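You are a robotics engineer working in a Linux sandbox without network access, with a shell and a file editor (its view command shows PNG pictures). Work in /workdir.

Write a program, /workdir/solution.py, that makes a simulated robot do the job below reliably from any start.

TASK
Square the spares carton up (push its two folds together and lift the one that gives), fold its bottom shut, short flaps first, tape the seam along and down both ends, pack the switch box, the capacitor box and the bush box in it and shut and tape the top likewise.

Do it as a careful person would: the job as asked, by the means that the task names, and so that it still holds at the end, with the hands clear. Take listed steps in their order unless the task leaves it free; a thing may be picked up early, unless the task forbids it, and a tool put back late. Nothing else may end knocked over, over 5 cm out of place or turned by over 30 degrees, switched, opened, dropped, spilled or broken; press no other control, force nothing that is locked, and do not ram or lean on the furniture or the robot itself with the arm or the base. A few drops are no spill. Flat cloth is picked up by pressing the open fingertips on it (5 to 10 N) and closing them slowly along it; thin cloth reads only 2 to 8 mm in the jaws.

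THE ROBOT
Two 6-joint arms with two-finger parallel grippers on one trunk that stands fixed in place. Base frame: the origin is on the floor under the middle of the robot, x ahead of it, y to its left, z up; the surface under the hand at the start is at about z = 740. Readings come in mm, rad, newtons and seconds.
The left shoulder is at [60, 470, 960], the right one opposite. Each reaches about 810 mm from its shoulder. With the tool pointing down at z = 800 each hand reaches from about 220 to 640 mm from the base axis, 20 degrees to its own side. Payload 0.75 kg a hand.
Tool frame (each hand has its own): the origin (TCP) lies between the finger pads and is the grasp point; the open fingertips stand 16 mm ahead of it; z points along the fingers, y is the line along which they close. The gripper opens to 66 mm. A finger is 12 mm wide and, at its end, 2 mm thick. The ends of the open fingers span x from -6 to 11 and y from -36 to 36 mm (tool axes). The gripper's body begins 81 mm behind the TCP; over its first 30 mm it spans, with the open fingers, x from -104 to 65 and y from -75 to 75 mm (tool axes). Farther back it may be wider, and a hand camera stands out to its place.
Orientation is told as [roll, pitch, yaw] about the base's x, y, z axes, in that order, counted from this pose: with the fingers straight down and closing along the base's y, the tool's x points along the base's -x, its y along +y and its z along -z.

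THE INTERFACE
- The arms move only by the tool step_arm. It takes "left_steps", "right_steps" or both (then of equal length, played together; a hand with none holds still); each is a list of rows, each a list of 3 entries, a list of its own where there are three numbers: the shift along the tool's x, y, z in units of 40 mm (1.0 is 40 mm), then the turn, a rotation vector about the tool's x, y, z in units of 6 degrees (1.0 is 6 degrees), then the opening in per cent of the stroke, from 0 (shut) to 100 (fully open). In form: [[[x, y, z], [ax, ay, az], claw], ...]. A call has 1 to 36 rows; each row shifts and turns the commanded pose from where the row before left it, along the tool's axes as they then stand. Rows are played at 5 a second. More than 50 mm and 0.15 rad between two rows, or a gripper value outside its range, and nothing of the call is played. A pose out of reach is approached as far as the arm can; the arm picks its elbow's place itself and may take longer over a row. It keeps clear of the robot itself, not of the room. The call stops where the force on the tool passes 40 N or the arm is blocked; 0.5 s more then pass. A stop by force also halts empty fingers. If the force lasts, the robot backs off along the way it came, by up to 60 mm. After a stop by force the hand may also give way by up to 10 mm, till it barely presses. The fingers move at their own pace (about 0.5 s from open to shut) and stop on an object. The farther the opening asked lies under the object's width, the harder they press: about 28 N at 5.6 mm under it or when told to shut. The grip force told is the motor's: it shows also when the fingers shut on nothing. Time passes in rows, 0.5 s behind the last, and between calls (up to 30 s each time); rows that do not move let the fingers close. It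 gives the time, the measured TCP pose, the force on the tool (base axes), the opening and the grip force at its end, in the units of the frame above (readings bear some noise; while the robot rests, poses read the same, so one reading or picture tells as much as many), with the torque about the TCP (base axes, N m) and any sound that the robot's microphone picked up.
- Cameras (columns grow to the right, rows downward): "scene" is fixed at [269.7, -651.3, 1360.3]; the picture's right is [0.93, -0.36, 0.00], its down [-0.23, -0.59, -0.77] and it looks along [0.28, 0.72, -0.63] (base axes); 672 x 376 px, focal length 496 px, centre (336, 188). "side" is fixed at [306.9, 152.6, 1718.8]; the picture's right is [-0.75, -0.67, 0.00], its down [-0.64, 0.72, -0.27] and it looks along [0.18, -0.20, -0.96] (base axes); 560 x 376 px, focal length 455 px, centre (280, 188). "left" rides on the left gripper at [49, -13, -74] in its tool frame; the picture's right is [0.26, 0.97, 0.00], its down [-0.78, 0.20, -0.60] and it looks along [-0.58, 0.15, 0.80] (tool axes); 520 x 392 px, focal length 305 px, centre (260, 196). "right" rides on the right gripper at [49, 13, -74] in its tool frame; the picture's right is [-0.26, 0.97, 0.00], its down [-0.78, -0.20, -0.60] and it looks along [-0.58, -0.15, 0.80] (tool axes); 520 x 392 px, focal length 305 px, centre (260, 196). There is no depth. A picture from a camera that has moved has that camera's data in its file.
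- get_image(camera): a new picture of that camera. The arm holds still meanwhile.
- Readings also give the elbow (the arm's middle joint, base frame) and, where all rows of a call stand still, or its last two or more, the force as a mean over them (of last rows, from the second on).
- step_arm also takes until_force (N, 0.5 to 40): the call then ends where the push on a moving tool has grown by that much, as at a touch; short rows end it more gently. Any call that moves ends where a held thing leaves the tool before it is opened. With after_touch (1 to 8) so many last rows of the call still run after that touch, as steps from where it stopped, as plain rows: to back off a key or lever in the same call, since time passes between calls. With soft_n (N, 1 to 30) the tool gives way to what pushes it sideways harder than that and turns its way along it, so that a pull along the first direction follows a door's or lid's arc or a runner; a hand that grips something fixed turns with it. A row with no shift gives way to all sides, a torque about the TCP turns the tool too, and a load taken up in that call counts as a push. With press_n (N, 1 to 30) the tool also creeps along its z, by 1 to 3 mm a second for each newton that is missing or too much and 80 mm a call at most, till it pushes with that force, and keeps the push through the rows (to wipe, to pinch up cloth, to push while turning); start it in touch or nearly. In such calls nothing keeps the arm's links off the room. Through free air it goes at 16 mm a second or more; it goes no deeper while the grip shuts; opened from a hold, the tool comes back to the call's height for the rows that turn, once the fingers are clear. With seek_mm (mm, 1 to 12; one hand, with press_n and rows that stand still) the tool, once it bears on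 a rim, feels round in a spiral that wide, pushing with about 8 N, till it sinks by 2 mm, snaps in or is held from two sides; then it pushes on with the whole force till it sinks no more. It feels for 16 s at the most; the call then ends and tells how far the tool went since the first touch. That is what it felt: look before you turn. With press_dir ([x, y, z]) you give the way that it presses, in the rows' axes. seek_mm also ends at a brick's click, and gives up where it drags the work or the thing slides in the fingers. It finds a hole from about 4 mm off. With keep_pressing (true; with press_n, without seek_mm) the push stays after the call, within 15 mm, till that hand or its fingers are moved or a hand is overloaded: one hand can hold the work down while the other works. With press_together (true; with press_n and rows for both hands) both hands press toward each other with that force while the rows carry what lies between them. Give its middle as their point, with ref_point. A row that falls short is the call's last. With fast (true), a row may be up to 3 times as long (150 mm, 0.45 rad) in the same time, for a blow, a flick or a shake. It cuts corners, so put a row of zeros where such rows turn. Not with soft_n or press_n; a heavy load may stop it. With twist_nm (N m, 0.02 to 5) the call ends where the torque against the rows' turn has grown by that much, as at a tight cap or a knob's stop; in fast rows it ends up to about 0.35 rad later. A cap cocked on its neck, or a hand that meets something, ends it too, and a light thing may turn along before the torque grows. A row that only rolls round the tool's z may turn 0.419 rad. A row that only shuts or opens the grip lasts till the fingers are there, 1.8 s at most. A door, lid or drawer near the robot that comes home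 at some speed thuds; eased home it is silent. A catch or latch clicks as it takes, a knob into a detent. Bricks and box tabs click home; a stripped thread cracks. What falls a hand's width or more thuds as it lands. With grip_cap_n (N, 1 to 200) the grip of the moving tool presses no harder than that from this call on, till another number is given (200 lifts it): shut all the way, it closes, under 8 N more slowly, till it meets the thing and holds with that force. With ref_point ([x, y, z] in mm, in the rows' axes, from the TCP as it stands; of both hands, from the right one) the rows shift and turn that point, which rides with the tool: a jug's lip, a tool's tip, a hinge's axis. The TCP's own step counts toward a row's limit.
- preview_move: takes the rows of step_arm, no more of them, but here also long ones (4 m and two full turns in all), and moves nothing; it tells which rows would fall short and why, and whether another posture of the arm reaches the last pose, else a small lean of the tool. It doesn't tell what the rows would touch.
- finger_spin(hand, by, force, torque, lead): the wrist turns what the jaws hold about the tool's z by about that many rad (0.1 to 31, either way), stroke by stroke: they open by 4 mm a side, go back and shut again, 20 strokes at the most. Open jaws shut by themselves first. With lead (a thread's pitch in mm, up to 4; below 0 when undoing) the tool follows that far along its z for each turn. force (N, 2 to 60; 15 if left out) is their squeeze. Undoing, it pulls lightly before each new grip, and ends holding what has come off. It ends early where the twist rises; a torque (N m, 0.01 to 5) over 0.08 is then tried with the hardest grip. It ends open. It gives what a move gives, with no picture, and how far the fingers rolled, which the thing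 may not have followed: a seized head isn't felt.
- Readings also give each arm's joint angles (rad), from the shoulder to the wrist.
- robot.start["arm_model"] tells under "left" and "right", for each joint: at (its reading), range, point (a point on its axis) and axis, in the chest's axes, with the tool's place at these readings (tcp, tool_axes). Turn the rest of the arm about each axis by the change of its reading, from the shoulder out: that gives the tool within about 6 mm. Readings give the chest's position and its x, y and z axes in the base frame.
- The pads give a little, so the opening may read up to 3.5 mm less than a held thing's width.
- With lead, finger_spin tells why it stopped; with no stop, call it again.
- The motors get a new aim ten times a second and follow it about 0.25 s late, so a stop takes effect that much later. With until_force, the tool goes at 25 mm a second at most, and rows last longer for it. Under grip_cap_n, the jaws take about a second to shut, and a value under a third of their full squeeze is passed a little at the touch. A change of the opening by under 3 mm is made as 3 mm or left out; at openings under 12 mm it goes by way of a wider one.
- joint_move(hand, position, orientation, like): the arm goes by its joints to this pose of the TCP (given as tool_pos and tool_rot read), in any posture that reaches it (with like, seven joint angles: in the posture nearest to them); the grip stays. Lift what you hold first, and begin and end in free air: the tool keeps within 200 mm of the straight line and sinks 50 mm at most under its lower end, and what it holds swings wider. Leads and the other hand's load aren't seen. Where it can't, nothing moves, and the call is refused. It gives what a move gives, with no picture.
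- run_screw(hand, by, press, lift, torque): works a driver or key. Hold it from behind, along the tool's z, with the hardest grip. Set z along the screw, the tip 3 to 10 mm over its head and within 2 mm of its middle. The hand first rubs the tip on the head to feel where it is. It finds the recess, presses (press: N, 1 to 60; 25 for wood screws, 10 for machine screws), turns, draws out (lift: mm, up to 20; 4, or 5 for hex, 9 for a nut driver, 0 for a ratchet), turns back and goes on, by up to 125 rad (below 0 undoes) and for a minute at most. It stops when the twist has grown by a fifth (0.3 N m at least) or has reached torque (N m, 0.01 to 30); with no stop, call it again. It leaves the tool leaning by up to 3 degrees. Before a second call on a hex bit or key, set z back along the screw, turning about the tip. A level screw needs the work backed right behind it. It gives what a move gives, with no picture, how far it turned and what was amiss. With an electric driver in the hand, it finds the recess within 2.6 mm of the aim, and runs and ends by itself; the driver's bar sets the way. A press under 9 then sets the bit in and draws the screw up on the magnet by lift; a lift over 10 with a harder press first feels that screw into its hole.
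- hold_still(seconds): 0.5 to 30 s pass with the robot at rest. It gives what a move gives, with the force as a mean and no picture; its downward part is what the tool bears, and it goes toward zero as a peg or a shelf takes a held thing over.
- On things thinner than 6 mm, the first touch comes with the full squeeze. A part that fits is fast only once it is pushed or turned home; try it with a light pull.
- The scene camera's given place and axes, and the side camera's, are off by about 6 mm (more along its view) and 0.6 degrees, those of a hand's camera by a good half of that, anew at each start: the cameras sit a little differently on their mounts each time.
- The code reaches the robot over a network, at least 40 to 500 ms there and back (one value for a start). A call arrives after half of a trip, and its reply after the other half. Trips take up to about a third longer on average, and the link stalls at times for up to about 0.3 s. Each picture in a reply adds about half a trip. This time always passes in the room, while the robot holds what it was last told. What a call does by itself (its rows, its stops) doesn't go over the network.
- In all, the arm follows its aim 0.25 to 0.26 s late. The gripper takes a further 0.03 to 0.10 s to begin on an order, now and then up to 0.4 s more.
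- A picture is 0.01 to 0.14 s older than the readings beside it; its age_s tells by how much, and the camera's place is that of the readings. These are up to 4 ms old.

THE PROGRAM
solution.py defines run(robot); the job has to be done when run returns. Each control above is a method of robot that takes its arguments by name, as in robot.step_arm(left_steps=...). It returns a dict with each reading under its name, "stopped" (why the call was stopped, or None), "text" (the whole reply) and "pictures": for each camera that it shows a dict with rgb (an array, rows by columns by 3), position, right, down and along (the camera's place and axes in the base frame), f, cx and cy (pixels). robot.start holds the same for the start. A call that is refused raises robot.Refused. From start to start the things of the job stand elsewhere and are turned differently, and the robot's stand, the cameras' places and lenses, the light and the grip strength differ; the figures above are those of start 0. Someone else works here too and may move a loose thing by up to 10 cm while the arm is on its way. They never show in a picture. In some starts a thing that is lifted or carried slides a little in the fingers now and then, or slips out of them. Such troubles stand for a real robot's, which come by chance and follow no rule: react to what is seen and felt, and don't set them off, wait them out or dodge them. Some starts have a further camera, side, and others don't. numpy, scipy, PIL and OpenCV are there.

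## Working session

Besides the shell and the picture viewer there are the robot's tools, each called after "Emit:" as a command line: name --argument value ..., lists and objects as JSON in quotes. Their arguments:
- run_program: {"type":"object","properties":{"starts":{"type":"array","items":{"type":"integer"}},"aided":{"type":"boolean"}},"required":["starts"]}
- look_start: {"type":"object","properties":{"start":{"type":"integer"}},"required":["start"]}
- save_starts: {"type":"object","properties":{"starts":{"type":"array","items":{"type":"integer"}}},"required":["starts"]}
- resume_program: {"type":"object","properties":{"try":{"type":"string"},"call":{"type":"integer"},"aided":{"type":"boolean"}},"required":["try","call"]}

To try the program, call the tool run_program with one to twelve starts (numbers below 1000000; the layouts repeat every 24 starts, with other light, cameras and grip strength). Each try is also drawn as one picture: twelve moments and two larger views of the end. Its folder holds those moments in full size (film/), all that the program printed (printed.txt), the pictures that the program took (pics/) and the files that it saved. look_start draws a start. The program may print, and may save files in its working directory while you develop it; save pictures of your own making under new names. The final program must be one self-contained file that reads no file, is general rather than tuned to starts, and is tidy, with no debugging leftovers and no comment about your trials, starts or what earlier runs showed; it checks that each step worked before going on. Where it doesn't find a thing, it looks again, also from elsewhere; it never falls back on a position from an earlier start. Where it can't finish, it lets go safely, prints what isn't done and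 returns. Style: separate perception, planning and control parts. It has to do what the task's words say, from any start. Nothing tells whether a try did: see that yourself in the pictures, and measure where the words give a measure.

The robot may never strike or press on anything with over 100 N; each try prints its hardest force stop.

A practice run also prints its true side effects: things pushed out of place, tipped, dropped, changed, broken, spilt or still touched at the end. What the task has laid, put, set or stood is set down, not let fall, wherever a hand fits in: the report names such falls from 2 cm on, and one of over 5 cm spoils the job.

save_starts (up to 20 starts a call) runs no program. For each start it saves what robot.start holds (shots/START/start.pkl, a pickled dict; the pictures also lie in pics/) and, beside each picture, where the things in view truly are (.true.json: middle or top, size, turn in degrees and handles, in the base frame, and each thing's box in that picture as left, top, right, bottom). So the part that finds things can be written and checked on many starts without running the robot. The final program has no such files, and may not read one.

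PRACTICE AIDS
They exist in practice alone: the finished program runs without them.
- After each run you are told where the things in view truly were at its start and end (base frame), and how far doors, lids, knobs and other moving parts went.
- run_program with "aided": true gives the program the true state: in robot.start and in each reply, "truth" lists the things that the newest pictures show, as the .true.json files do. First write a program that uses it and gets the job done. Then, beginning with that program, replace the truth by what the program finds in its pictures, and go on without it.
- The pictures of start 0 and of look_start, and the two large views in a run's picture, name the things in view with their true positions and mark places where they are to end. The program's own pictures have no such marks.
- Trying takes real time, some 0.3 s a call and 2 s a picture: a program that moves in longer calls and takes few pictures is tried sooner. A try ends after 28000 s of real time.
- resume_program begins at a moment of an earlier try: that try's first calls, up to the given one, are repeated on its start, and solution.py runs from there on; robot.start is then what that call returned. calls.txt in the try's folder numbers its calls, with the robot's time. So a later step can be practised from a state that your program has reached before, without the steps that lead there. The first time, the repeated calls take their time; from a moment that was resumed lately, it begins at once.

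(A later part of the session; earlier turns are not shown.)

```bash
cd /workdir; cat src/p1_base.py src/p2_control.py
```

```text
from collections import Counter, namedtuple
from contextlib import suppress
from functools import cached_property, partial
from itertools import product

import cv2
import numpy as np
from scipy import ndimage
from scipy.optimize import least_squares
from scipy.spatial.transform import Rotation

# ---------------------------------------------------------------------------
# Geometry. Millimetres, degrees (joints in radians) and newtons; base frame.
# ---------------------------------------------------------------------------

X, Y, Z = np.eye(3)
SIDES = (("left", 1), ("right", -1))


class Trouble(Exception):
    """A step cannot be carried through."""


class Mishap(Trouble):
    """An attempt was cut short; another one may work."""


class Slip(Mishap):
    """The robot felt a held thing go."""


class OutOfReach(Mishap):
    """The robot could not take a pose on the way."""


def vec(*values):
    return np.array(values, float)


def unit(v):
    return v / np.linalg.norm(v)


def sin(degrees):
    return np.sin(np.radians(degrees))


def cos(degrees):
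    return np.cos(np.radians(degrees))


def tan(degrees):
    return np.tan(np.radians(degrees))


def bearing(v):
    return np.degrees(np.arctan2(v[1], v[0]))


def wrap(degrees, period=360):
    return (degrees + period / 2) % period - period / 2


def from_rotvec(v):
    return Rotation.from_rotvec(v).as_matrix()


def rotvec(R):
    return Rotation.from_matrix(R).as_rotvec()


def turn(axis, degrees):
    return from_rotvec(unit(axis) * np.radians(degrees))


def angle_between(R1, R2):
    return np.degrees(np.linalg.norm(rotvec(R1.T @ R2)))


def axes(z, x=None, y=None):
    """Axes (as columns) with the given z, and x or y as near as can be to the given one."""
    z = unit(z)
    x = np.cross(y, z) if x is None else x - z * (z @ x)
    return np.column_stack([unit(x), np.cross(z, unit(x)), z])


# ---------------------------------------------------------------------------
# Control: arm model and motion of the two hands.
# ---------------------------------------------------------------------------

Goal = namedtuple("Goal", "p R gap push", defaults=(None, np.zeros(3)))
Goal.__doc__ = "A TCP pose, the opening in mm (None keeps it) and the force the hand exerts there."

FINGERTIP = vec(0, 0, 16)
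FULL_GAP = 66.0
CAMERA_PLACE, CAMERA_AIM = vec(49, -13, -74), vec(-0.44, 0.10, 0.89)
WAY_SHARES = np.linspace(0, 1, 21)

Block = namedtuple("Block", "centre axes half")
Load = namedtuple("Load", "balls weight centre contact", defaults=((), 0, np.zeros(3), np.zeros(3)))
Load.__doc__ = "What a hand carries, in its axes: balls that cover it, its weight, and where it meets the work."


def at_tip(p, R, gap=None, push=np.zeros(3)):
    return Goal(p - R @ FINGERTIP, R, gap, push)


def leaning(side, lean):
    """Fingers down and side by side along x, the hand leaning to its own side with its camera outward."""
    return axes(vec(0, -side * sin(lean), -cos(lean)), x=side * Y)


def block_between(low, high):
    return Block((vec(*low) + high) / 2, np.eye(3), (vec(*high) - low) / 2)


def distance_to(block, points):
    outside = np.abs((points - block.centre) @ block.axes) - block.half
    return np.linalg.norm(np.maximum(outside, 0), axis=-1) + np.minimum(outside.max(axis=-1), 0)


def apart(centres_a, radii_a, centres_b, radii_b):
    """The least gap between two sets of balls."""
    distances = np.linalg.norm(centres_a[..., None, :] - centres_b[..., None, :, :], axis=-1)
    return (distances - radii_a[:, None] - radii_b).min(axis=(-2, -1))


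class Arm:
    """Kinematics of one arm, and how far its soft joints give."""

    LIMITS = np.array([[-3.054, 3.054], [-1.815, 1.222], [0.035, 3.107],
                       [-3.054, 3.054], [-1.833, 2.199], [-3.054, 3.054]])
    UPPER, FORE, HAND = vec(59.55, 0, 300), 300.0, 199.7
    STIFFNESS = vec(85, 254, 259, 51, 330, 50)
    FRICTION = vec(4.0, 10.5, 7.0, 3.0, 2.0, 4.0) / 1000
    SAG = vec(0, 2.7, -1.0, 0, 2.0, 0) / 1000

    def __init__(self, side):
        self.shoulder = vec(60, 470 * side, 960)
        self.sense = -side
        self.offsets = np.zeros(6)

    def chain(self, q):
        """TCP position, tool axes, and a point and the direction of each joint's axis."""
        def about_z(a):
            c, s = np.cos(a), self.sense * np.sin(a)
            return np.array([[c, -s, 0], [s, c, 0], [0, 0, 1]])

        def about_y(a):
            c, s = np.cos(a), np.sin(a)
            return np.array([[c, 0, s], [0, 1, 0], [-s, 0, c]])

        base = about_z(q[0])
        fore = base @ about_y(q[1] + q[2])
        rolled = fore @ about_z(q[3])
        tool = rolled @ about_y(q[4]) @ about_z(q[5])
        elbow = self.shoulder + base @ about_y(q[1]) @ self.UPPER
        wrist = elbow + self.FORE * fore[:, 2]
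        points = np.array([self.shoulder, self.shoulder, elbow, wrist, wrist, wrist])
        directions = np.array([self.sense * Z, base[:, 1], base[:, 1], self.sense * fore[:, 2],
                               rolled[:, 1], self.sense * tool[:, 2]])
        return wrist + self.HAND * tool[:, 2], tool, points, directions

    def pose(self, q):
        return self.chain(q)[:2]

    def postures(self, p, R):
        """Both wrist postures for a pose."""
        w = p - self.HAND * R[:, 2] - self.shoulder
        upper, offset = np.linalg.norm(self.UPPER), np.arctan2(self.UPPER[0], self.UPPER[2])
        bend = np.arccos(np.clip((w @ w - upper ** 2 - self.FORE ** 2) / (2 * upper * self.FORE), -1, 1))
        lift = (np.arctan2(np.hypot(w[0], w[1]), w[2]) - offset
                - np.arctan2(self.FORE * np.sin(bend), upper + self.FORE * np.cos(bend)))
        q = vec(self.sense * np.arctan2(w[1], w[0]), lift, bend + offset, 0, 0, 0)
        M = self.pose(q)[1].T @ R
        return [np.r_[q[:3], self.sense * np.arctan2(k * M[1, 2], k * M[0, 2]),
                      k * np.arccos(np.clip(M[2, 2], -1, 1)),
                      self.sense * np.arctan2(k * M[2, 1], -k * M[2, 0])] for k in (1, -1)]

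    def follow(self, start, p, R):
        """Joint angles near `start` for a pose; damped, so a straight wrist is passed smoothly."""
        q, damping = start, 100.0
        for _ in range(4):
            at, tool, points, directions = self.chain(q)
            J = np.vstack([np.cross(directions, at - points).T, 100 * directions.T])
            error = np.r_[p - at, 100 * rotvec(R @ tool.T)]
            step = np.linalg.solve(J.T @ J + damping * np.eye(6), J.T @ error - damping * (q - start))
            low, high = self.LIMITS.T + self.offsets
            q = np.clip(q + step * min(1, 0.4 / (np.abs(step).max() + 1e-9)), low + 0.03, high - 0.03)
            q[2] = max(q[2], 0.4)
        return q

    def wrist_way(self, start, end):
        """Even steps of the joints; where the wrist has to pass straight, its two rolls pause meanwhile."""
        even = start + (end - start) * WAY_SHARES[:, None]
        if start[4] * end[4] < 0:
            share = np.round(20 * np.clip(start[4] / (start[4] - end[4]), 0.3, 0.7)) / 20
            rolls = np.interp(WAY_SHARES, (0, share - 0.1, share + 0.1, 1), (0, share, share, 1))
            even[:, 3:] = start[3:] + (end - start)[3:] * rolls[:, None]
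            even[:, 4] = np.interp(WAY_SHARES, (0, share - 0.1, share + 0.1, 1),
                                   (start[4], 0.33 * np.sign(start[4]), 0.33 * np.sign(end[4]), end[4]))
        return even

    def way(self, start, end, bulge):
        """Joint angles from start to end, with the TCP going straight or along a bow."""
        first, last = self.pose(start)[0], self.pose(end)[0]
        way = []
        for k, even in zip(WAY_SHARES, self.wrist_way(start, end)):
            q, aim = even.copy(), first + (last - first) * k + bulge * (4 * k * (1 - k)) ** 0.7
            for _ in range(4):
                at, _, points, directions = self.chain(q)
                J = np.cross(directions, at - points)[:3].T
                step = np.linalg.solve(J.T @ J + 900 * np.eye(3), J.T @ (aim - at) - 900 * (q - even)[:3])
                q[:3] = np.clip(q[:3] + np.clip(step, -0.4, 0.4), (-3, -1.75, 0.45), (3, 1.12, 2.98))
            way.append(q)
        return np.array(way)

    def room(self, q):
        """Distance in radians from the joint limits, the stretched elbow and the straight wrist."""
        low, high = self.LIMITS.T + self.offsets
        return min((q - low).min(), (high - q).min(), q[2] - 0.35, abs(q[4]) - 0.12)

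    def as_read(self, q):
        """The pose that the robot takes these true joint angles for."""
        return self.pose(q - self.offsets)

    def give(self, q, forces=()):
        """By how much the joints yield to gravity and to forces that the hand exerts at points in its axes."""
        p, tool, points, directions = self.chain(q)
        torque = np.zeros(6)
        for force, point in forces:
            torque -= np.cross(directions, p + tool @ point - points) @ force
        for weight, where, joints in ((3.87, p - 100 * tool[:, 2], 6), (2.7, points[3], 3), (7.5, points[2], 2)):
            torque[:joints] -= weight * np.cross(directions, where - points)[:joints, 2]
        return torque / 1000 / self.STIFFNESS + self.SAG


class Hand:
    """What one hand was last told, and where it truly is by its last reading."""

    def __init__(self, name, side, reading):
        self.name, self.side, self.arm = name, side, Arm(side)
        self.read(reading)
        self.q, self.push, self.drag = self.joints, np.zeros(3), np.zeros(6)
        self.gap, self.load, self.adrift = FULL_GAP, Load(), False
        self.aim = (self.arm.pose(self.q - self.give(self.q, self.push))[0], np.diag([-1.0, 1, -1]))

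    def read(self, reading):
        def value(key):
            return np.array(reading[f"{self.name}_{key}"], float)

        self.read_joints = value("joint angles")[[0, 1, 3, 4, 5, 6]]
        self.joints = self.read_joints + self.arm.offsets
        self.p, self.R = self.arm.pose(self.joints)
        self.force, self.opening = value("contact_force"), float(value("opening"))

    def calibrate(self, offsets):
        self.q = self.q + offsets - self.arm.offsets
        self.arm.offsets = offsets

    def give(self, q, push):
        return self.arm.give(q, [(push, self.load.contact), (self.load.weight * Z, self.load.centre)])

    def halt(self):
        """After a stop the robot takes its pose of that moment, which isn't told, as its command."""
        self.q, self.push, self.drag = self.joints, -self.force - self.load.weight * Z, np.zeros(6)
        self.aim, self.adrift = self.arm.as_read(self.q - self.give(self.q, self.push)), True

    def settle(self):
        """At rest in free air, a wide miss is the error of the assumed command. Tells if the hand is in place."""
        p, R = self.arm.pose(self.q)
        there = np.linalg.norm(self.p - p) < 14 and np.abs(self.joints - self.q).max() < 0.3
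        if self.adrift or not there:
            self.aim, self.adrift = (self.aim[0] + self.p - p, self.R @ R.T @ self.aim[1]), False
            self.q = self.joints
        return there

    def posture(self, goals):
        """The joint angles at the first goal that leave the most room along all of them, with that room."""
        def rated(start):
            q, room = start, min(self.arm.room(start), 0.2)
            for a, b in zip(goals, goals[1:]):
                count = int(rows_between(a, b, 40, 8)) + 1
                for i in range(1, count + 1):
                    goal = blend(a, b, i / count)
                    q = self.arm.follow(q, goal.p, goal.R)
                    room = min(room, self.arm.room(q) - 0.02 * angle_between(self.arm.pose(q)[1], goal.R))
            return room - 0.004 * np.abs(start - self.q).sum() - 0.02 * (start[4] * self.q[4] < 0), start

        return max(map(rated, self.arm.postures(*goals[0][:2])), key=lambda option: option[0])

    @property
    def goal(self):
        return Goal(*self.arm.pose(self.q), self.gap, self.push)

    @property
    def tip(self):
        return self.p + self.R @ FINGERTIP

    def balls(self, q, gap=None):
        """Centres and radii of balls that cover the arm, the hand and what it carries."""
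        p, R, points, _ = self.arm.chain(q)
        half = (self.gap if gap is None else gap) / 2
        fingers = [(0, s * (half + 0.6 * r), z, r) for s in (1, -1) for z, r in ((8, 8), (-20, 14), (-55, 22))]
        body = [(0, y, -96, 26) for y in (-55, -18, 18, 55)] + [
            (-85, 0, -111, 38), (-40, 0, -130, 26), (50, -13 * self.side, -82, 22),
            (0, 0, -130, 45), (0, 0, -175, 38), (0, 0, -215, 38)]
        local = np.array(fingers + body + list(self.load.balls))
        links = np.vstack([np.linspace(points[3], points[2], 6), np.linspace(points[2], points[1], 5)[1:3]])
        return np.vstack([p + local[:, :3] @ R.T, links]), np.r_[local[:, 3], np.full(8, 36)]

    def row(self, q, gap, push):
        """The row that brings the arm to q, leading it by its sag and friction."""
        self.drag = np.clip(self.drag + (q - self.q) / 0.006, -1, 1)
        p, R = self.arm.as_read(q - self.give(q, push) + self.drag * self.arm.FRICTION)
        shift, spin = self.aim[1].T @ (p - self.aim[0]), rotvec(self.aim[1].T @ R)
        shift *= min(1, 49 / (np.linalg.norm(shift) + 1e-9))
        spin *= min(1, 0.148 / (np.linalg.norm(spin) + 1e-9))
        self.aim = (self.aim[0] + self.aim[1] @ shift, self.aim[1] @ from_rotvec(spin))
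        self.q, self.gap, self.push = q, gap, push
        return [(shift / 40).tolist(), (np.degrees(spin) / 6).tolist(), float(np.clip(100 * gap / FULL_GAP, 0, 100))]


def blend(a, b, k):
    return Goal(a.p + (b.p - a.p) * k, a.R @ from_rotvec(rotvec(a.R.T @ b.R) * k),
                a.gap if b.gap is None else b.gap, a.push + (b.push - a.push) * k)


def rows_between(a, b, step, spin):
    return max(np.linalg.norm(b.p - a.p) / step, angle_between(a.R, b.R) / spin,
               np.linalg.norm(b.push - a.push) / 5, 1)


def as_paths(paths):
    """Lists of goals of one length, by hand; a shorter one waits at its end."""
    paths = {name: goals if isinstance(goals, list) else [goals] for name, goals in paths.items()}
    length = max(len(goals) for goals in paths.values())
    return {name: goals + goals[-1:] * (length - len(goals)) for name, goals in paths.items()}


class Control:
    """Moves the hands along paths of goals and takes pictures."""

    def __init__(self, robot):
        self.robot, self.obstacles, self.heard = robot, list, ""
        self.hands = {name: Hand(name, side, robot.start) for name, side in SIDES}
        self.left, self.right = self.hands["left"], self.hands["right"]
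        self.cameras = list(robot.start["pictures"])

    def call(self, control, **arguments):
        reply = getattr(self.robot, control)(**arguments)
        self.heard += str(reply.get("heard", ""))
        if "left_tool_pos" in reply:
            for hand in self.hands.values():
                hand.read(reply)
        return reply

    def picture(self, camera):
        return self.call("get_image", camera=camera)["pictures"][camera]

    def lift(self, height, step=15):
        self.move({name: Goal(hand.goal.p + height * Z, hand.goal.R) for name, hand in self.hands.items()}, step)

    def wait(self, seconds):
        self.call("hold_still", seconds=seconds)

    def move(self, paths, step=25, spin=6, rest=1, **options):
        """Straight lines through the goals, at most `step` mm and `spin` degrees a row."""
        paths = as_paths(paths)
        last = {name: self.hands[name].goal for name in paths}
        plan = {name: [(self.hands[name].q,)] for name in paths}
        for goals in zip(*paths.values()):
            count = int(np.ceil(max(rows_between(last[name], goal, step, spin)
                                    for name, goal in zip(paths, goals)) - 0.01))
            for name, goal in zip(paths, goals):
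                for i in range(1, count + 1):
                    g = blend(last[name], goal, i / count)
                    plan[name].append((self.hands[name].arm.follow(plan[name][-1][0], g.p, g.R), g.gap, g.push))
                last[name] = g
        self.play({name: states[1:] for name, states in plan.items()}, rest, **options)

    def swing(self, paths, step=40, spin=7.5, rest=1):
        """Through free air to the first goal of each path, in the posture that suits the whole path."""
        paths = as_paths(paths)
        ends = {name: self.hands[name].posture(goals)[1] for name, goals in paths.items()}
        for _ in range(4):
            ways = self.clearest(ends)
            marks, spent = self.timing(ways, step, spin)
            plan = {}
            for name, way in ways.items():
                gap = self.hands[name].gap if paths[name][0].gap is None else paths[name][0].gap
                states = np.transpose([np.interp(marks, spent, joint) for joint in way.T])
                plan[name] = [(q, gap, np.zeros(3)) for q in states]
            try:
                self.play(plan, rest)
            except OutOfReach:
                step, spin = 0.6 * step, 0.6 * spin
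                continue
            if all([self.hands[name].settle() for name in plan]):
                return
        raise Mishap("an arm does not get to its place")

    def timing(self, ways, step, spin):
        """Where the rows fall on the ways, and the ways' points, both counted in rows' worth of motion."""
        effort = np.zeros(len(WAY_SHARES) - 1)
        for name, way in ways.items():
            poses = [Goal(*self.hands[name].arm.pose(q)) for q in way]
            effort = np.max([effort, np.abs(np.diff(way, axis=0)).max(axis=1) / 0.2,
                             [np.linalg.norm(b.p - a.p) / step for a, b in zip(poses, poses[1:])],
                             [angle_between(a.R, b.R) / spin for a, b in zip(poses, poses[1:])]], axis=0)
        spent = np.r_[0, np.cumsum(effort + 1e-6)]
        return np.linspace(0, spent[-1], int(np.ceil(spent[-1])) + 1)[1:], spent

    def clearest(self, ends):
        """Of several bows to the given joint angles, those that keep best clear of things and of each other."""
        def want(clearance, margin):
            ramp = np.minimum(clearance[0] + 120 * WAY_SHARES, clearance[-1] + 120 * WAY_SHARES[::-1])
            return (np.maximum(np.minimum(ramp, margin) - clearance, 0) ** 2).sum()

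        def option(hand, bulge):
            way = hand.arm.way(hand.q, ends[hand.name], bulge) if hand.name in ends else [hand.q] * len(WAY_SHARES)
            balls = [hand.balls(q) for q in way]
            centres, radii = np.array([b[0] for b in balls]), balls[0][1]
            cost = sum(want((distance_to(block, centres) - radii).min(axis=1), 25) for block in self.obstacles())
            return cost + 0.2 * np.linalg.norm(bulge), way, centres, radii

        def joint_cost(pair):
            (cost_a, _, *balls_a), (cost_b, _, *balls_b) = pair
            return cost_a + cost_b + want(apart(*balls_a, *balls_b), 30)

        options = {name: [] for name in self.hands}
        for bulges in ([(0, 0, 0)], [(0, 0, 60), (0, 0, 120), (0, 70, 50)],
                       [(-70, 0, 100), (0, 0, 180), (-50, 90, 130), (0, 150, 60), (70, 0, 100), (-50, -70, 130)]):
            for name, hand in self.hands.items():
                if name in ends or not options[name]:
                    options[name] += [option(hand, vec(x, hand.side * y, z)) for x, y, z in bulges]
            best = min(product(*options.values()), key=joint_cost)
            if joint_cost(best) < 60:
                break
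        return {name: chosen[1] for name, chosen in zip(self.hands, best) if name in ends}

    def play(self, plan, rest, **options):
        """Sends joint states as rows."""
        plan = {name: states + states[-1:] * rest for name, states in plan.items()}
        for first in range(0, len(next(iter(plan.values()))), 36):
            steps = {name + "_steps": [self.hands[name].row(*state) for state in states[first:first + 36]]
                     for name, states in plan.items()}
            reply = self.call("step_arm", **steps, **options)
            if reply["stopped"] or "out of reach" in reply["text"]:
                for name in plan:
                    self.hands[name].halt()
                if not reply["stopped"]:
                    raise OutOfReach("a pose is out of reach")
                raise (Slip if "left the tool" in reply["stopped"] else Mishap)(reply["stopped"])
```

```bash
cd /workdir; cat src/p8_plans.py src/p9b_run.py
```

```text
# ---------------------------------------------------------------------------
# Planning: the goals of the hands for each piece of work.
# ---------------------------------------------------------------------------

FOLDING_POSE, TAPING_POSE, TIPPING_POSE = (365, -15, 13), (386, -108, 55), (415, -25, 0)
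LYING_PLACE = vec(460, -25, TABLE)
RIGHT_ASIDE = Goal(vec(340, -330, 1000), leaning(-1, 10), FULL_GAP)


def both(goal_of_side):
    return {name: goal_of_side(side) for name, side in SIDES}


def path(*steps):
    return {name: [step[name] for step in steps] for name in steps[0]}


def edgewise(side, lean):
    """Fingers down and one behind the other along y, the hand leaning to its own side."""
    return axes(vec(0, -side * sin(lean), -cos(lean)), x=-X)


def attitude(carton, lean_u, lean_v, camera):
    """Fingers down, the hand leaning toward u and v, with its camera at that angle from u toward v."""
    return axes(-Z - carton.u * tan(lean_u) - carton.v * tan(lean_v),
                x=carton.u * cos(camera) + carton.v * sin(camera))


def flat_place(scene):
    """Where the flat carton leaves room for the fingers at both folds."""
    def merit(place):
        room = scene.clearance(at_folds(place + 198 * Y, place - 198 * Y, 0, (16, 12)))
        return min(room, 14) - 0.04 * np.linalg.norm(place[:2] - (400, -32))

    return max((vec(x, y, TABLE) for x in (376, 388, 400, 412) for y in range(-80, -7, 8)), key=merit)


def opening_place(scene):
    """Where the carton is to lie once it is opened: as far from the tape gun as leaves room for the left hand."""
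    def merit(place):
        room = scene.clearance({"left": at_left_fold(Carton(*place[:2], 0, True, False), 12)})
        return min(room, 12) + 0.05 * place[1]

    return max((vec(453, y, TABLE) for y in range(-105, -39, 5)), key=merit)


def on_flat(flat, place, share, height, force=0):
    """Both hands on the flat carton, that share of the way to a place."""
    A, middle = turn(Z, flat.yaw * (1 - share)), flat.middle + (place - flat.middle) * share
    return both(lambda side: at_tip(middle + A @ vec(0, side * 125, height), A @ leaning(side, 4),
                                    FULL_GAP, -force * Z))


def at_folds(left, right, force, leans, down=3):
    """The fingertips at the two folds, pushing them together; the left ones also bear on the table."""
    push = force * unit(left - right)
    return {"left": at_tip(left, leaning(1, leans[0]), FULL_GAP, -push * (1, 1, 0) - down * Z),
            "right": at_tip(right, leaning(-1, leans[1]), 44, push)}


def over_corner(carton, shear, forward=0, down=0, off=0, up=0):
    """The open right jaws astride the lying carton's upper right corner, as it is at that shear."""
    lean = np.interp(shear, (60, 100, 120), (20, 9, 0))
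    corner = carton.place - (110 + 150 * cos(shear)) * carton.u + (6 + 150 * sin(shear)) * Z
    middle = corner + (67 - off - 34 * cos(lean)) * carton.u + (3 + up - 34 * sin(lean)) * Z
    return at_tip(middle, turn(Z, carton.yaw) @ edgewise(-1, lean), FULL_GAP, forward * carton.u - down * Z)


def at_left_fold(carton, off=0, up=0, force=0, lean=50):
    """The shut left fingers as a stop for the lying carton's lower left corner."""
    return at_tip(carton.place + (113 + off) * carton.u + (3 + up) * Z, turn(Z, carton.yaw) @ edgewise(1, lean),
                  0, -force * (Z + carton.u))


def by_short_flaps(centre, yaw, tip, gap, back=0, force=0):
    """Both hands at the short flaps of a carton that is tipped up from lying by that angle."""
    A = turn(Z, yaw) @ turn(Y, tip)
    R = axes(A @ vec(cos(12), 0, -sin(12)), y=A[:, 1])
    return both(lambda side: Goal(centre + A @ vec(-90, side * Carton.HALF_LONG, 30) - back * R[:, 2], R,
                                  gap, force * Z))


def by_end_walls(centre, yaw, tip, force=0, off=0):
    """The fingertips square on the end walls of a carton that is tipped over from standing by that angle."""
    A = turn(Z, yaw) @ turn(Y, tip)
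    spot, u = centre + A @ vec(-45, 0, 14), A[:, 1]
    return both(lambda side: at_tip(spot + side * u * (113 + off), axes(-side * u, x=A @ turn(Y, -65) @ -Z), 26,
                                    -side * u * force + 0.6 * Z * (force > 0)))


def at_end_edges(carton, force=0, off=0, up=0):
    """The open jaws astride the standing carton's two end edges, the outer pads pressing on them."""
    def goal(side):
        R, out = turn(Z, carton.yaw) @ edgewise(side, 27), side * carton.u
        pad = carton.top + (113 + off) * out + (up - 3) * Z
        return at_tip(pad + 15 * R[:, 2] + 33 * (Z * sin(27) - out * cos(27)), R, FULL_GAP, -force * out)

    return both(goal)


def on_flap(carton, long, side, angle, radius, along, force, off, R):
    """Shut fingers at a flap: a force above 0 folds it in, one below 0 out."""
    out, hinge_axis = (side * carton.v, carton.u) if long else (side * carton.u, carton.v)
    hinge = carton.top + (out * Carton.HALF_SHORT if long else out * Carton.HALF_LONG - Carton.SHORT_DROP * Z)
    inward = -out * cos(angle) - Z * sin(angle)
    spot = hinge + radius * (Z * cos(angle) - out * sin(angle)) + along * hinge_axis - off * inward
    return at_tip(spot, R, 0, force * inward)


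def spreading(carton, long):
    """From above the open end, down between two facing flaps and out over the walls."""
    leans, along = ({1: 32, -1: -30}, 12) if long else ({1: 20, -1: -15}, 0)
    return [both(lambda side: on_flap(carton, long, side, angle, radius, side * along, force, -3,
                                      attitude(carton, leans[side], 0, 90 + 90 * side)))
            for angle, radius, force in ((14, 110, 0), (22, 58, 0), (0, 56, -1), (-30, 56, -3),
                                         (-60, 56, -5), (-96, 56, -7))]


def behind_flap(start):
    """Angle, radius and force on the way from above to the back of a flap that stands at this angle."""
    return [(0.5 * start - 13, 125, 0), (start - 14, 94, 0), (start - 19, 69, 0), (start / 2 - 8, 60, 1)]


def folding_shorts(carton):
    """Both short flaps in, and as far past shut as they go, so that they spring back to nearly shut."""
    def goal(side, angle, radius, force):
        R = axes(-Z - side * carton.u * tan(15) + carton.v * tan(20), x=-side * carton.u * cos(50) - carton.v * sin(50))
        return on_flap(carton, False, side, angle, radius, 28, force, 4, R)

    stations = behind_flap(min(*carton.flaps[:2], 0)) + [
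        (0, 54, 3), (30, 52, 5), (60, 52, 6), (90, 52, 6), (105, 52, 6), (120, 52, 7), (135, 52, 8), (138, 52, 9)]
    return [both(lambda side: goal(side, *station)) for station in stations]


def at_long_flap(carton, side, angle, radius, force, out=0):
    """The left hand at the far flap or the right one at the near flap, leaning out by that angle."""
    R = attitude(carton, 40, out - 6, 180) if side > 0 else attitude(carton, -30, -out, 0)
    return on_flap(carton, True, side, angle, radius, side * np.clip(angle - 45, 0, 30) * 0.6, force, 2, R)


def behind_longs(carton):
    start = min(*carton.flaps[2:], 0)
    return [both(lambda side: at_long_flap(carton, side, *station, -start * share))
            for station, share in zip(behind_flap(start), (0.3, 0.3, 0.3, 0.15))]


def on_long_flaps(carton, along, height, force=0):
    """The open left hand across the seam, a finger on each long flap."""
    return at_tip(carton.top + along * carton.u + height * Z, attitude(carton, 35, 0, 0), FULL_GAP, -force * Z)


def beside_seam(carton, out, height, force=0, forward=1):
    """Both left fingertips on the far flap, out of the tape gun's way."""
    return at_tip(carton.top + 22 * carton.u + (54 + out) * carton.v + height * Z, attitude(carton, 28, 40, -122), 40,
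                  force * (0.15 * carton.v - Z) + forward * carton.u)


def gun_in_hand(slope):
    """The gun in the axes of a hand that grips its handle with the fingers at that slope to it."""
    return Gun(np.zeros(3), np.eye(3)).within(Gun.GRIP, axes(vec(cos(slope), 0, -sin(slope)), y=-Y))


def holding(held, gun, gap=0, push=np.zeros(3)):
    """The hand's goal that brings the held gun to the given place."""
    R = gun.frame @ held.frame.T
    return Goal(gun.origin - R @ held.origin, R, gap, push)


def over_handle(gun, roll, up, pitch, gap, back=0):
    """The hand above its grip on the lying gun, rolled about the handle and pitched toward the roller's end."""
    p, R = holding(gun_in_hand(56), gun)[:2]
    R = turn(gun.frame[:, 0], roll) @ turn(gun.frame[:, 1], -pitch) @ R
    return Goal(p + (up + 0.25 * abs(roll)) * Z - back * gun.frame[:, 0], R, gap)


def handle_roll(hand, gun):
    """The least roll about the handle that leaves the wrist room while the gun is taken or laid down."""
    def merit(roll):
        goals = [over_handle(gun, roll, up, pitch, 0, back) for up, pitch, back in ((0, 0, 0), (45, 14, 25), (95, 26, 30))]
        return min(hand.posture(goals)[0], 0.12) - 0.002 * abs(roll)

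    return max((0, -5, 5, -10, 10), key=merit)


def behind_roller(gun, back, height, force=0):
    """One right fingertip on the cloth beside the lying gun, the other swung round it to draw the roller back."""
    R = turn(Z, np.degrees(np.arcsin((back - 14) / 68))) @ axes(vec(tan(7), tan(9), -1), x=-X)
    pin = vec(*gun.origin[:2] + (22, -68), TABLE + 1 + height)
    return Goal(pin - R @ vec(0, -34, 16), R, FULL_GAP, -force * Z)


def rolling(carton, held, along, height, lean, forward=0, up=0):
    """The roller on the seam's line, with the handle leaning ahead by that angle."""
    x, y = -carton.u * sin(lean) - Z * cos(lean), -carton.u * cos(lean) + Z * sin(lean)
    gun = Gun(carton.top + along * carton.u + height * Z, np.column_stack([x, y, np.cross(x, y)]))
    push = forward * carton.u + up * Z
    return holding(held, gun.pried(push, -1), 0, push)


def above_box(box, height, gap, aside=-12):
    """The left jaws across a box, off its middle so that the camera keeps clear of the carton's flap."""
    R = axes(-Z, x=turn(Z, wrap(box.yaw + 115, 180) - 115) @ X)
    return Goal(box.top + (height - 3) * Z + aside * R[:, 0], R, gap)


def in_carton(carton, kind, height, gap=None):
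    """The left hand with a box at its place in the carton, leaning away from the end wall."""
    along, roll = ((0, 4), (56, -10), (-54, 14))[BOXES.index(kind)]
    p = carton.place + along * carton.u - 14 * carton.v + (6 + kind.size[2] + height) * Z
    return Goal(p + carton.u * roll * max(height - 30, 0) / 70, axes(-Z - carton.u * tan(roll), x=-carton.v), gap)
# ---------------------------------------------------------------------------
# The job: look, choose the step that the carton's state calls for, do it, look again.
# ---------------------------------------------------------------------------

TRIES = 5


def next_step(scene, worker):
    """The name of what is to be done next and the work that does it, or None when all is done."""
    carton = scene.carton
    if scene.flat:
        place = flat_place(scene)
        if np.linalg.norm(scene.flat.middle - place) + 3 * abs(scene.flat.yaw) > 18:
            return "draw the flat carton near", partial(worker.drag_flat, place)
        return "open the carton", worker.open_flat
    if carton.lying:
        if carton.shear < 85:
            return "square the carton", worker.crease_walls
        return "stand the carton up", worker.stand_up
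    if scene.taped:
        if carton.closed:
            return None
        if carton.offset(*TIPPING_POSE) > 25:
            return "turn the carton to face the robot", partial(worker.slide, TIPPING_POSE)
        return "lay the carton over", worker.lay_down
    if carton.closed and scene.boxes:
        if max(carton.flaps[2:]) > -35:
            return "spread the long flaps", partial(worker.spread, True)
        if max(carton.flaps[:2]) > -35:
            return "spread the short flaps", partial(worker.spread, False)
        kind = next(iter(scene.boxes))
        return "pack the " + kind.name, partial(worker.pack, kind)
    if max(carton.flaps[2:]) < 25 and min(carton.flaps[:2]) < 74:
        return "fold the short flaps", worker.fold_shorts
    if min(carton.flaps[2:]) < 40:
        return "fold the long flaps", worker.fold_longs
    if carton.offset(*TAPING_POSE) > 18:
        return "turn the carton for taping", partial(worker.slide, TAPING_POSE)
    if scene.snag > -7:
        return "free the tape gun from the cloth", worker.free_gun
    return "tape the seam", worker.tape


def left_undone(scene):
    carton, undone = scene.carton, []
    if not carton or carton.shear < 80:
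        undone.append("squaring the carton")
    if not (carton and (carton.closed or scene.taped)):
        undone.append("shutting and taping the bottom")
    undone += [f"packing the {kind.name}" for kind in BOXES if kind not in [box.kind for box in scene.packed]]
    if not (carton and carton.closed and scene.taped):
        undone.append("shutting and taping the top")
    return undone


def work_through(scene, worker):
    tries = Counter()
    while step := next_step(scene, worker):
        name, work = step
        key = name, bool(scene.carton and scene.carton.closed)
        tries[key] += 1
        if tries[key] > TRIES:
            raise Trouble(f"could not {name}")
        print(name)
        try:
            work()
        except Mishap as mishap:
            print("  cut short:", mishap)
            worker.withdraw()
        scene.look()


def run(robot):
    control = Control(robot)
    scene = Scene(control, Eyes(control, robot.start["pictures"]))
    worker = Worker(control, scene)
    control.obstacles = scene.obstacles
    try:
        scene.survey()
        work_through(scene, worker)
        print("done")
    except (Trouble, robot.Refused) as trouble:
        print(f"stopped: {trouble}. Not done: {'; '.join(left_undone(scene))}")
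        with suppress(Trouble, robot.Refused):
            worker.withdraw()
```

```bash
cd /workdir; cat src/p9_job.py
```

```text
# ---------------------------------------------------------------------------
# Control: the pieces of work.
# ---------------------------------------------------------------------------

class Worker:
    def __init__(self, control, scene):
        self.control, self.scene = control, scene
        self.move, self.swing, self.carried = control.move, control.swing, None

    def withdraw(self):
        """Takes the hands off the work after a mishap, and sets down what they still carry."""
        hands = self.control.hands
        if not 17 < hands["right"].opening < 30:
            self.scene.hold(None)
        if self.carried and abs(hands["left"].opening - self.carried.size[1] + 1.5) > 4:
            self.carry(None)
        for _ in range(3):
            with suppress(Mishap):
                self.move({name: Goal(hand.p, hand.R, hand.gap if hand.load.weight else min(hand.opening + 12, FULL_GAP))
                           for name, hand in hands.items()}, rest=3)
                self.move({name: [Goal(hand.p - 15 * hand.R[:, 2] + 10 * Z, hand.R),
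                                  Goal(hand.p - 15 * hand.R[:, 2] + np.clip(960 - hand.p[2], 70, 170) * Z, hand.R)]
                           for name, hand in hands.items() if hand.p[2] < 1020} or {"left": hands["left"].goal}, 12)
                break
        if self.scene.held:
            self.return_gun()
        if self.carried:
            self.return_box()

    # Squaring up

    def drag_flat(self, place):
        hands = partial(on_flat, self.scene.flat, place)
        self.swing(path(hands(0, 70), hands(0, 12), hands(1, 12)))
        self.move(hands(0, 40))
        self.scene.confirm_flat()
        self.move(hands(0, 32))
        self.move(hands(0, 12, 9), 6, rest=2)
        self.move(path(*[hands(share, 12, 9) for share in np.linspace(0, 1, 5)]), 10)
        self.move(hands(1, 60))

    def open_flat(self):
        """Pushes the folds together, lifts the right one, and follows it up as the carton gives."""
        def folds(left, right, rise, *rest):
            return at_folds(flat.middle + left * along + Z, flat.middle - right * along + rise * Z, *rest)

        def opened(shear, force=3):
            share = np.interp(shear, (45, 85), (0, 1))
            left = (1 - share) * (flat.middle + 185 * along) + share * (place + 113 * Y) + 8 * Z
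            right = left + vec(0, -229 - 150 * cos(shear), 150 * sin(shear) - 16)
            return at_folds(left, right, force, np.interp(shear, (45, 85), (28, 36)) * vec(1, 0) + (0, -8), 0)

        flat, place = self.scene.flat, opening_place(self.scene)
        along = turn(Z, flat.yaw) @ Y
        high = {name: goal._replace(p=goal.p + 60 * Z) for name, goal in folds(198, 198, 2, 0, (16, 12), 0).items()}
        self.swing(path(high, opened(88)))
        self.scene.confirm_flat()
        self.scene.expect(*[Carton(*place[:2], 0, True, False, shear) for shear in (38, 26, 50)])
        self.move(folds(197, 197, 2, 0, (16, 12)), 10)
        self.move(path(folds(186, 186, 2, 2, (18, 14)), folds(187, 187, 2, 9, (18, 14))), 3, rest=2)
        self.move(path(folds(187, 185, 38, 10, (22, 11)), folds(187, 185, 38, 12, (29, 5))), 5, 3)
        if self.span() < 364:
            raise Mishap("the fingers lost the folds")
        self.move(folds(187, 185, 38, 21, (29, 5)), 6, 3, rest=4)
        for force, *leans in ((19, 30, 3), (22, 30, 3), (22, 30, -4), (23, 34, -10), (23, 34, 8), (23, 25, 0)):
            self.move(folds(187, 179, 72, force, leans), 7, 3, rest=2)
            if self.span() < 365:
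                break
        else:
            self.move(path(folds(187, 185, 38, 9, (22, 11)), folds(187, 187, 3, 8, (18, 14))), 5, 3)
            raise Mishap("the folds did not give")
        self.move(path(*[opened(shear) for shear in (45, 60, 75, 90)]), 10, 4)
        self.control.wait(3)
        left = opened(90, 0)["left"]
        rights = [at_tip(place + vec(0, -116 - 150 * cos(shear), 150 * sin(shear) - 8), leaning(-1, -4))
                  for shear in (70, 50, 36)]
        self.move({"right": rights + [rights[-1]._replace(p=rights[-1].p + vec(0, -15, 15)),
                                      rights[-1]._replace(p=rights[-1].p + vec(0, 0, 100))],
                   "left": [left] * 3 + [left._replace(p=left.p + vec(0, 25, 20)),
                                         left._replace(p=left.p + vec(0, 35, 90))]}, 15)
        self.scene.done()

    def span(self):
        return np.linalg.norm(self.control.left.tip - self.control.right.tip)

    def crease_walls(self):
        """Folds the walls as far past square as they go, from where they spring back to square."""
        def corner(*how):
            return {"right": over_corner(carton, *how)}

        carton = self.scene.carton
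        start = carton.shear
        self.swing({"right": [over_corner(carton, start, off=15, up=55), over_corner(carton, 136)],
                    "left": [at_left_fold(carton, 35, 50), at_left_fold(carton)]})
        self.scene.confirm_carton()
        self.scene.expect(*[carton.but(shear=shear) for shear in (89, 75, 60)])
        self.move({"right": over_corner(carton, start, off=15, up=2),
                   "left": at_left_fold(carton, 12, 0, 1)}, 10)
        self.move(corner(start, 3) | {"left": at_left_fold(carton, 0, 0, 2)}, 6)
        self.move(path(*[corner(*how) for how in ((45, 4, 1), (58, 4, 1), (70, 5, 2), (85, 6, 4), (95, 6, 8),
                                                  (102, 4, 17)) if how[0] > start]), 8, rest=2)
        self.move({"left": [at_left_fold(carton, 35, 35), at_left_fold(carton, 140, 150, 0, 30)]})
        self.move(path(corner(110, 3, 17), corner(120, 2, 16), corner(130, 1, 16), corner(137, 1, 16)), 8)
        self.control.wait(4)
        self.move(path(corner(120, 0, 4), corner(100, 0, 2), corner(90, 0, 0, 15), corner(90, 0, 0, 15, 70)), 10)
        self.scene.done()

    # Turning the carton

    def stand_up(self):
        """Pinches both short flaps of the lying carton and sets it on its other end."""
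        def tipped(share):
            centre = carton.centre + (goal.centre - carton.centre) * share
            centre[2] = TABLE + 22 + max(78 * cos(90 * share) + height * sin(90 * share), 93 + (height - 78) * share)
            return by_short_flaps(centre, carton.yaw + (goal.yaw - carton.yaw) * share, 90 * share, 0, force=0.6)

        def lying(gap, back=0, up=0):
            return by_short_flaps(carton.centre + up * Z, carton.yaw, 0, gap, back)

        def standing(gap, up=0):
            return by_short_flaps(goal.centre + up * Z, goal.yaw, 90, gap)

        carton = self.scene.carton
        goal, height = Carton(*FOLDING_POSE, False, carton.closed), Carton.standing_height(carton.closed)
        arc = [tipped(share) for share in np.linspace(0, 1, 7)]
        self.swing(path(lying(50, 65, 90), lying(50, 65), lying(50), *arc, standing(0)))
        self.move(lying(50, 65))
        self.scene.confirm_carton()
        self.scene.expect(goal)
        self.move(lying(50), 15)
        self.move(lying(0), rest=3)
        self.move(path(*arc), 20, 5)
        self.move(standing(0, -2), 7)
        self.move(standing(40), rest=2)
        self.move(standing(40, 68))
        self.scene.done()

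    def lay_down(self):
        """Takes the standing carton between the fingertips and lays it over with its upper end away."""
        def tipped(share):
            centre = carton.centre + (end - carton.centre) * share
            centre[2] = TABLE + 22 + max(123 * cos(90 * share) + 78 * sin(90 * share), 125 - 38 * share)
            return by_end_walls(centre, carton.yaw * (1 - share), 90 * share, 11)

        def standing(force, off=0, up=0):
            return by_end_walls(carton.centre + up * Z, carton.yaw, 0, force, off)

        def lying(force, off=0, up=0, back=0):
            return by_end_walls(end + up * Z - back * X, 0, 90, force, off)

        carton, end = self.scene.carton, LYING_PLACE + 78.5 * Z
        arc = [tipped(share) for share in np.linspace(0, 1, 7)]
        self.swing(path(standing(0, 40, 25), standing(0), *arc, lying(0), lying(0, 40, 70)))
        self.scene.confirm_carton()
        self.scene.expect(Carton(*LYING_PLACE[:2], 0, True, True))
        self.move(standing(0, 15))
        self.move(path(standing(1), standing(11)), 6, rest=2)
        self.move(arc[0], 10)
        self.move(path(*arc[1:], lying(11, 0, 10)), 15)
        self.move(lying(11, 0, -2), 5)
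        self.move(path(lying(0, 15), lying(0, 40, 70), lying(0, 30, 150, 40)), 12)
        self.scene.done()

    def slide(self, pose):
        start = self.scene.carton
        stations = [start.but(x=x, y=y, yaw=yaw) for x, y, yaw in np.linspace((start.x, start.y, start.yaw), pose, 7)]
        carrying = [at_end_edges(station, 7) for station in stations]
        self.swing(path(at_end_edges(start, 0, 14, 52), *carrying, at_end_edges(stations[-1], 0, 14, 50)))
        self.scene.confirm_carton()
        self.scene.expect(stations[-1])
        self.move(at_end_edges(start, 0, 13), 15)
        self.move(path(at_end_edges(start, 1), carrying[0]), 5)
        self.move(path(*carrying[1:]), 10, 4)
        self.move(path(at_end_edges(stations[-1], 0, 12), at_end_edges(stations[-1], 0, 14, 50)), 12)
        self.scene.done()

    # Flaps

    def approach_flaps(self, goals, flaps):
        self.swing(path(*goals))
        self.scene.confirm_carton()
        self.scene.expect(self.scene.carton.but(flaps=flaps))
        self.move(goals[1])

    def spread(self, long):
        carton = self.scene.carton
        goals = spreading(carton, long)
        self.approach_flaps(goals, (*carton.flaps[:2], -53, -53) if long else (-53, -53, *carton.flaps[2:]))
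        self.move(path(*goals[2:]), 10)
        self.control.wait(3)
        self.control.lift(100)
        self.scene.done()

    def fold_shorts(self):
        goals = folding_shorts(self.scene.carton)
        self.approach_flaps(goals, (81, 81, *self.scene.carton.flaps[2:]))
        self.move(path(*goals[2:]), 10)
        self.control.wait(8)
        self.move(path(*[{name: Goal(goal.p, goal.R) for name, goal in goals[i].items()} for i in (-3, -5, -6)]), 15)
        self.control.lift(70)
        self.scene.done()

    def fold_longs(self):
        """Both long flaps in and down. If one is in already, its hand goes first and holds the carton."""
        def hands(*stations, sides=(1, -1)):
            return {name: [at_long_flap(carton, side, *station) for station in stations]
                    for name, side in SIDES if side in sides}

        carton = self.scene.carton
        goals, closing = behind_longs(carton), ((45, 53, 3), (60, 53, 5), (75, 53, 7), (92, 50, 9))
        self.swing(path(*goals, *[both(lambda side: at_long_flap(carton, side, angle, 56, 0)) for angle in (20, 50, 92)]))
        self.scene.confirm_carton()
        self.scene.expect(*[carton.but(flaps=(87, 87, *longs)) for longs in ((52, 52), (52, 0), (0, 52))])
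        self.move(path(*goals[1:]), 10)
        if max(carton.flaps[2:]) > 35:
            for side in (1, -1) if carton.flaps[2] > carton.flaps[3] else (-1, 1):
                self.move(hands((0, 58, 1), (25, 56, 2), *closing, sides=[side]), 8)
        else:
            self.move(hands((0, 58, 3), (14, 58, 6)), 10)
            self.pass_short_flaps(hands)
            self.move(hands(*closing), 8)
        self.control.wait(8)
        self.control.lift(90)
        self.scene.done()

    def pass_short_flaps(self, hands):
        """The long flaps catch on the edges of the short ones, and creep past them under a steady push."""
        def reached():
            left, right = self.control.left.tip - carton.top, self.control.right.tip - carton.top
            return bearing((left[2] + right[2], 2 * Carton.HALF_SHORT + 4 - (left - right) @ carton.v))

        carton, force = self.scene.carton, 8
        for _ in range(20):
            if (angle := reached()) > 30:
                return
            self.move(hands((angle + 6, 57, force)), 5, rest=7)
            force = min(force + (reached() < angle + 1.5), 14)
        raise Mishap("the long flaps are caught on the short ones")

    # Tape

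    def free_gun(self):
        """Cloth that lies over the gun's head would come along with it, so it is held down and the gun drawn out."""
        def hand(*how):
            return {"right": behind_roller(self.scene.gun, *how)}

        back = min(self.scene.snag + 22, 36) + 5
        self.swing(path(hand(-6, 85), hand(0, 0), hand(back, 0)))
        self.scene.confirm_gun()
        self.move(hand(-6, 35), 12)
        self.move(path(hand(0, 10), hand(0, 0, 2), hand(0, 0, 10)), 5, rest=2)
        self.move(path(hand(back / 2, 0, 10), hand(back, 0, 10)), 4, 2, rest=3)
        self.move(path(hand(back - 10, 0, 4), hand(back - 10, 15), hand(back - 15, 85)), 10)
        self.scene.find_gun(self.scene.eyes.look_down({"right": self.scene.gun.at(Gun.ROLL / 2) * (1, 1, 0) + TABLE * Z}))

    def tape(self):
        self.take_gun()
        self.lay_tape()
        self.return_gun()

    def take_gun(self):
        """Grips the handle lightly and raises it until it rests against the hand, then grips hard."""
        def hand(*how):
            return {"right": over_handle(self.scene.gun, roll, *how)}

        roll = handle_roll(self.control.right, self.scene.gun)
        self.swing(path(hand(45, 10, 50), hand(0, 0, 50), hand(45, 14, 0, 25), hand(95, 26, 0, 30)))
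        self.scene.confirm_gun()
        self.move(hand(0, 0, 50), 10)
        self.move(hand(0, 0, 0), rest=5, grip_cap_n=10)
        self.scene.hold(gun_in_hand(50))
        with suppress(Slip):
            self.move(path(hand(25, 6, 0, 8), hand(45, 14, 0, 25)), 8, rest=2)
        self.move(hand(45, 14, 0, 25), rest=2, grip_cap_n=200)
        self.scene.hold(gun_in_hand(42))
        if not 17 < self.control.right.opening < 25:
            raise Mishap("the handle is not square in the jaws")
        self.move(hand(95, 26, 0, 30), 14)

    def return_gun(self):
        def hand(up, pitch, gap):
            return {"right": over_handle(self.scene.gun, roll, up, pitch, gap, 10)}

        roll = handle_roll(self.control.right, self.scene.gun)
        self.swing(path(hand(95, 26, 0), hand(0, 0, 0)), 25, 5)
        self.move(hand(35, 12, 0), 20)
        self.move(path(hand(17, 6, 0), hand(0, 0, 0)), 7)
        self.scene.hold(None)
        self.move(hand(0, 0, 50), rest=2)
        self.move(hand(50, 10, 50))

    def lay_tape(self):
        """One strip: up the right end wall, along the seam, down the left end wall, and cut off."""
        def roll(*stations, step=6):
            goals = [rolling(carton, self.scene.held, *station) for station in stations]
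            self.move({"right": [goal._replace(p=goal.p + trim) for goal in goals]}, step, 4)
            miss = self.scene.held.moved(*goals[-1][:2]).origin - self.scene.held.moved(right.p, right.R).origin
            trim[:] += 0.7 * (carton.v * (miss @ carton.v) if trim.any() else miss)

        def left(place, *stations, step=20):
            self.move({"left": [place(carton, *station) for station in stations]}, step)

        carton, right, trim = self.scene.carton, self.control.right, np.zeros(3)
        self.swing({"left": [on_long_flaps(carton, 70, 85), on_long_flaps(carton, 70, 0)]})
        self.scene.confirm_carton()
        left(on_long_flaps, (70, 42), (70, 15, 8), (70, 2, 14), step=8)
        self.scene.expect(carton.but(flaps=(90,) * 4))
        self.scene.done()
        self.swing({"right": [rolling(carton, self.scene.held, *station) for station in (
            (-180, 20, 0), (-125, -55, -8), (-125, 14, 0), (20, 14, 20), (125, 12, 55), (125, -60, 62),
            (132, -60, 33))]}, 25, 5)
        roll((-160, -56, 0), step=18)
        self.scene.measure_grip()
        for force in (6.5, 8.5, 10.5):
            roll((-133, -58, 0), (-125, -58, 0, force))
            self.control.heard = ""
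            roll((-125, -20, 0, force, 1))
            if "rip" in self.control.heard:
                break
            roll((-135, -20, 0))
        else:
            raise Mishap("the tape does not take")
        roll((-125, 2, 0, force, 1), (-125, 12, 0, 3, 1), (-122, 22, 0), (-99, 22, 0))
        roll((-97, 13.5, 0, 1, -6))
        roll((-70, 13.5, 0, 1, -6), (-30, 13.5, 3, 1, -6), (0, 13.5, 5, 1, -6), step=9)
        left(on_long_flaps, (70, 5), (110, 60), (170, 80), step=15)
        self.swing({"left": [beside_seam(carton, 100, 55), beside_seam(carton, 0, 1)]})
        roll((40, 13.5, 22, 1, -6), (80, 13.5, 42, 1, -6), step=10)
        left(beside_seam, (50, 45), (0, 20), (0, 2, 12))
        roll((116, 13.5, 54, 1, -6))
        roll((122, 14, 55), (142, 10, 55), (142, -15, 55))
        left(beside_seam, (0, 2, 13, 5))
        for force in (7, 9, 11):
            self.control.heard = ""
            roll((129, -13, 55), (125, -13, 55, -force))
            roll((125, -61, 55, -force, -1), (125, -50, 53, -force))
            if "rip" in self.control.heard:
                break
        roll((128, -48, 33, -4.5))
        roll((130, -40, 24, -4.5))
        roll((155, -44, 28), (165, 50, 25), (120, 130, 15), step=15)
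        left(beside_seam, (0, 30), (100, 70))
        roll((0, 110, 0), step=25)

    # Packing

    def pack(self, kind):
        def placing(*how):
            return {"left": in_carton(self.scene.carton, kind, *how)}

        def picking(*how):
            return {"left": above_box(self.scene.boxes[kind], *how)}

        self.swing(path(picking(130, FULL_GAP), picking(0, FULL_GAP), picking(170, FULL_GAP), placing(175), placing(0))
                   | {"right": RIGHT_ASIDE})
        self.move(picking(68, FULL_GAP, 25))
        self.scene.confirm_box(kind)
        self.move(path(picking(55, FULL_GAP), picking(0, FULL_GAP)), 11)
        self.move(picking(0, kind.size[1] - 8), rest=3)
        if abs(self.control.left.opening - kind.size[1] + 1.5) > 4:
            raise Mishap(f"the {kind.name} is not square in the jaws")
        self.carry(kind)
        self.move(path(picking(170, None), placing(175), placing(30)))
        self.move(placing(0), 8)
        self.carry(None)
        self.move(placing(0, kind.size[1] + 7), rest=2)
        self.move(placing(170))
        self.scene.confirm_packed(kind)

    def carry(self, kind):
        self.carried, self.control.left.load = kind, Load([(0, 0, 15, 42)], 0.8) if kind else Load()

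    def return_box(self):
        def over(height, gap=None):
            return {"left": above_box(box, height, gap)}

        box = self.scene.boxes[self.carried]
        self.move(path(over(170), over(25)))
        self.move(over(0), 8)
        self.carry(None)
        self.move(over(0, FULL_GAP), rest=2)
        self.move(over(130))
```

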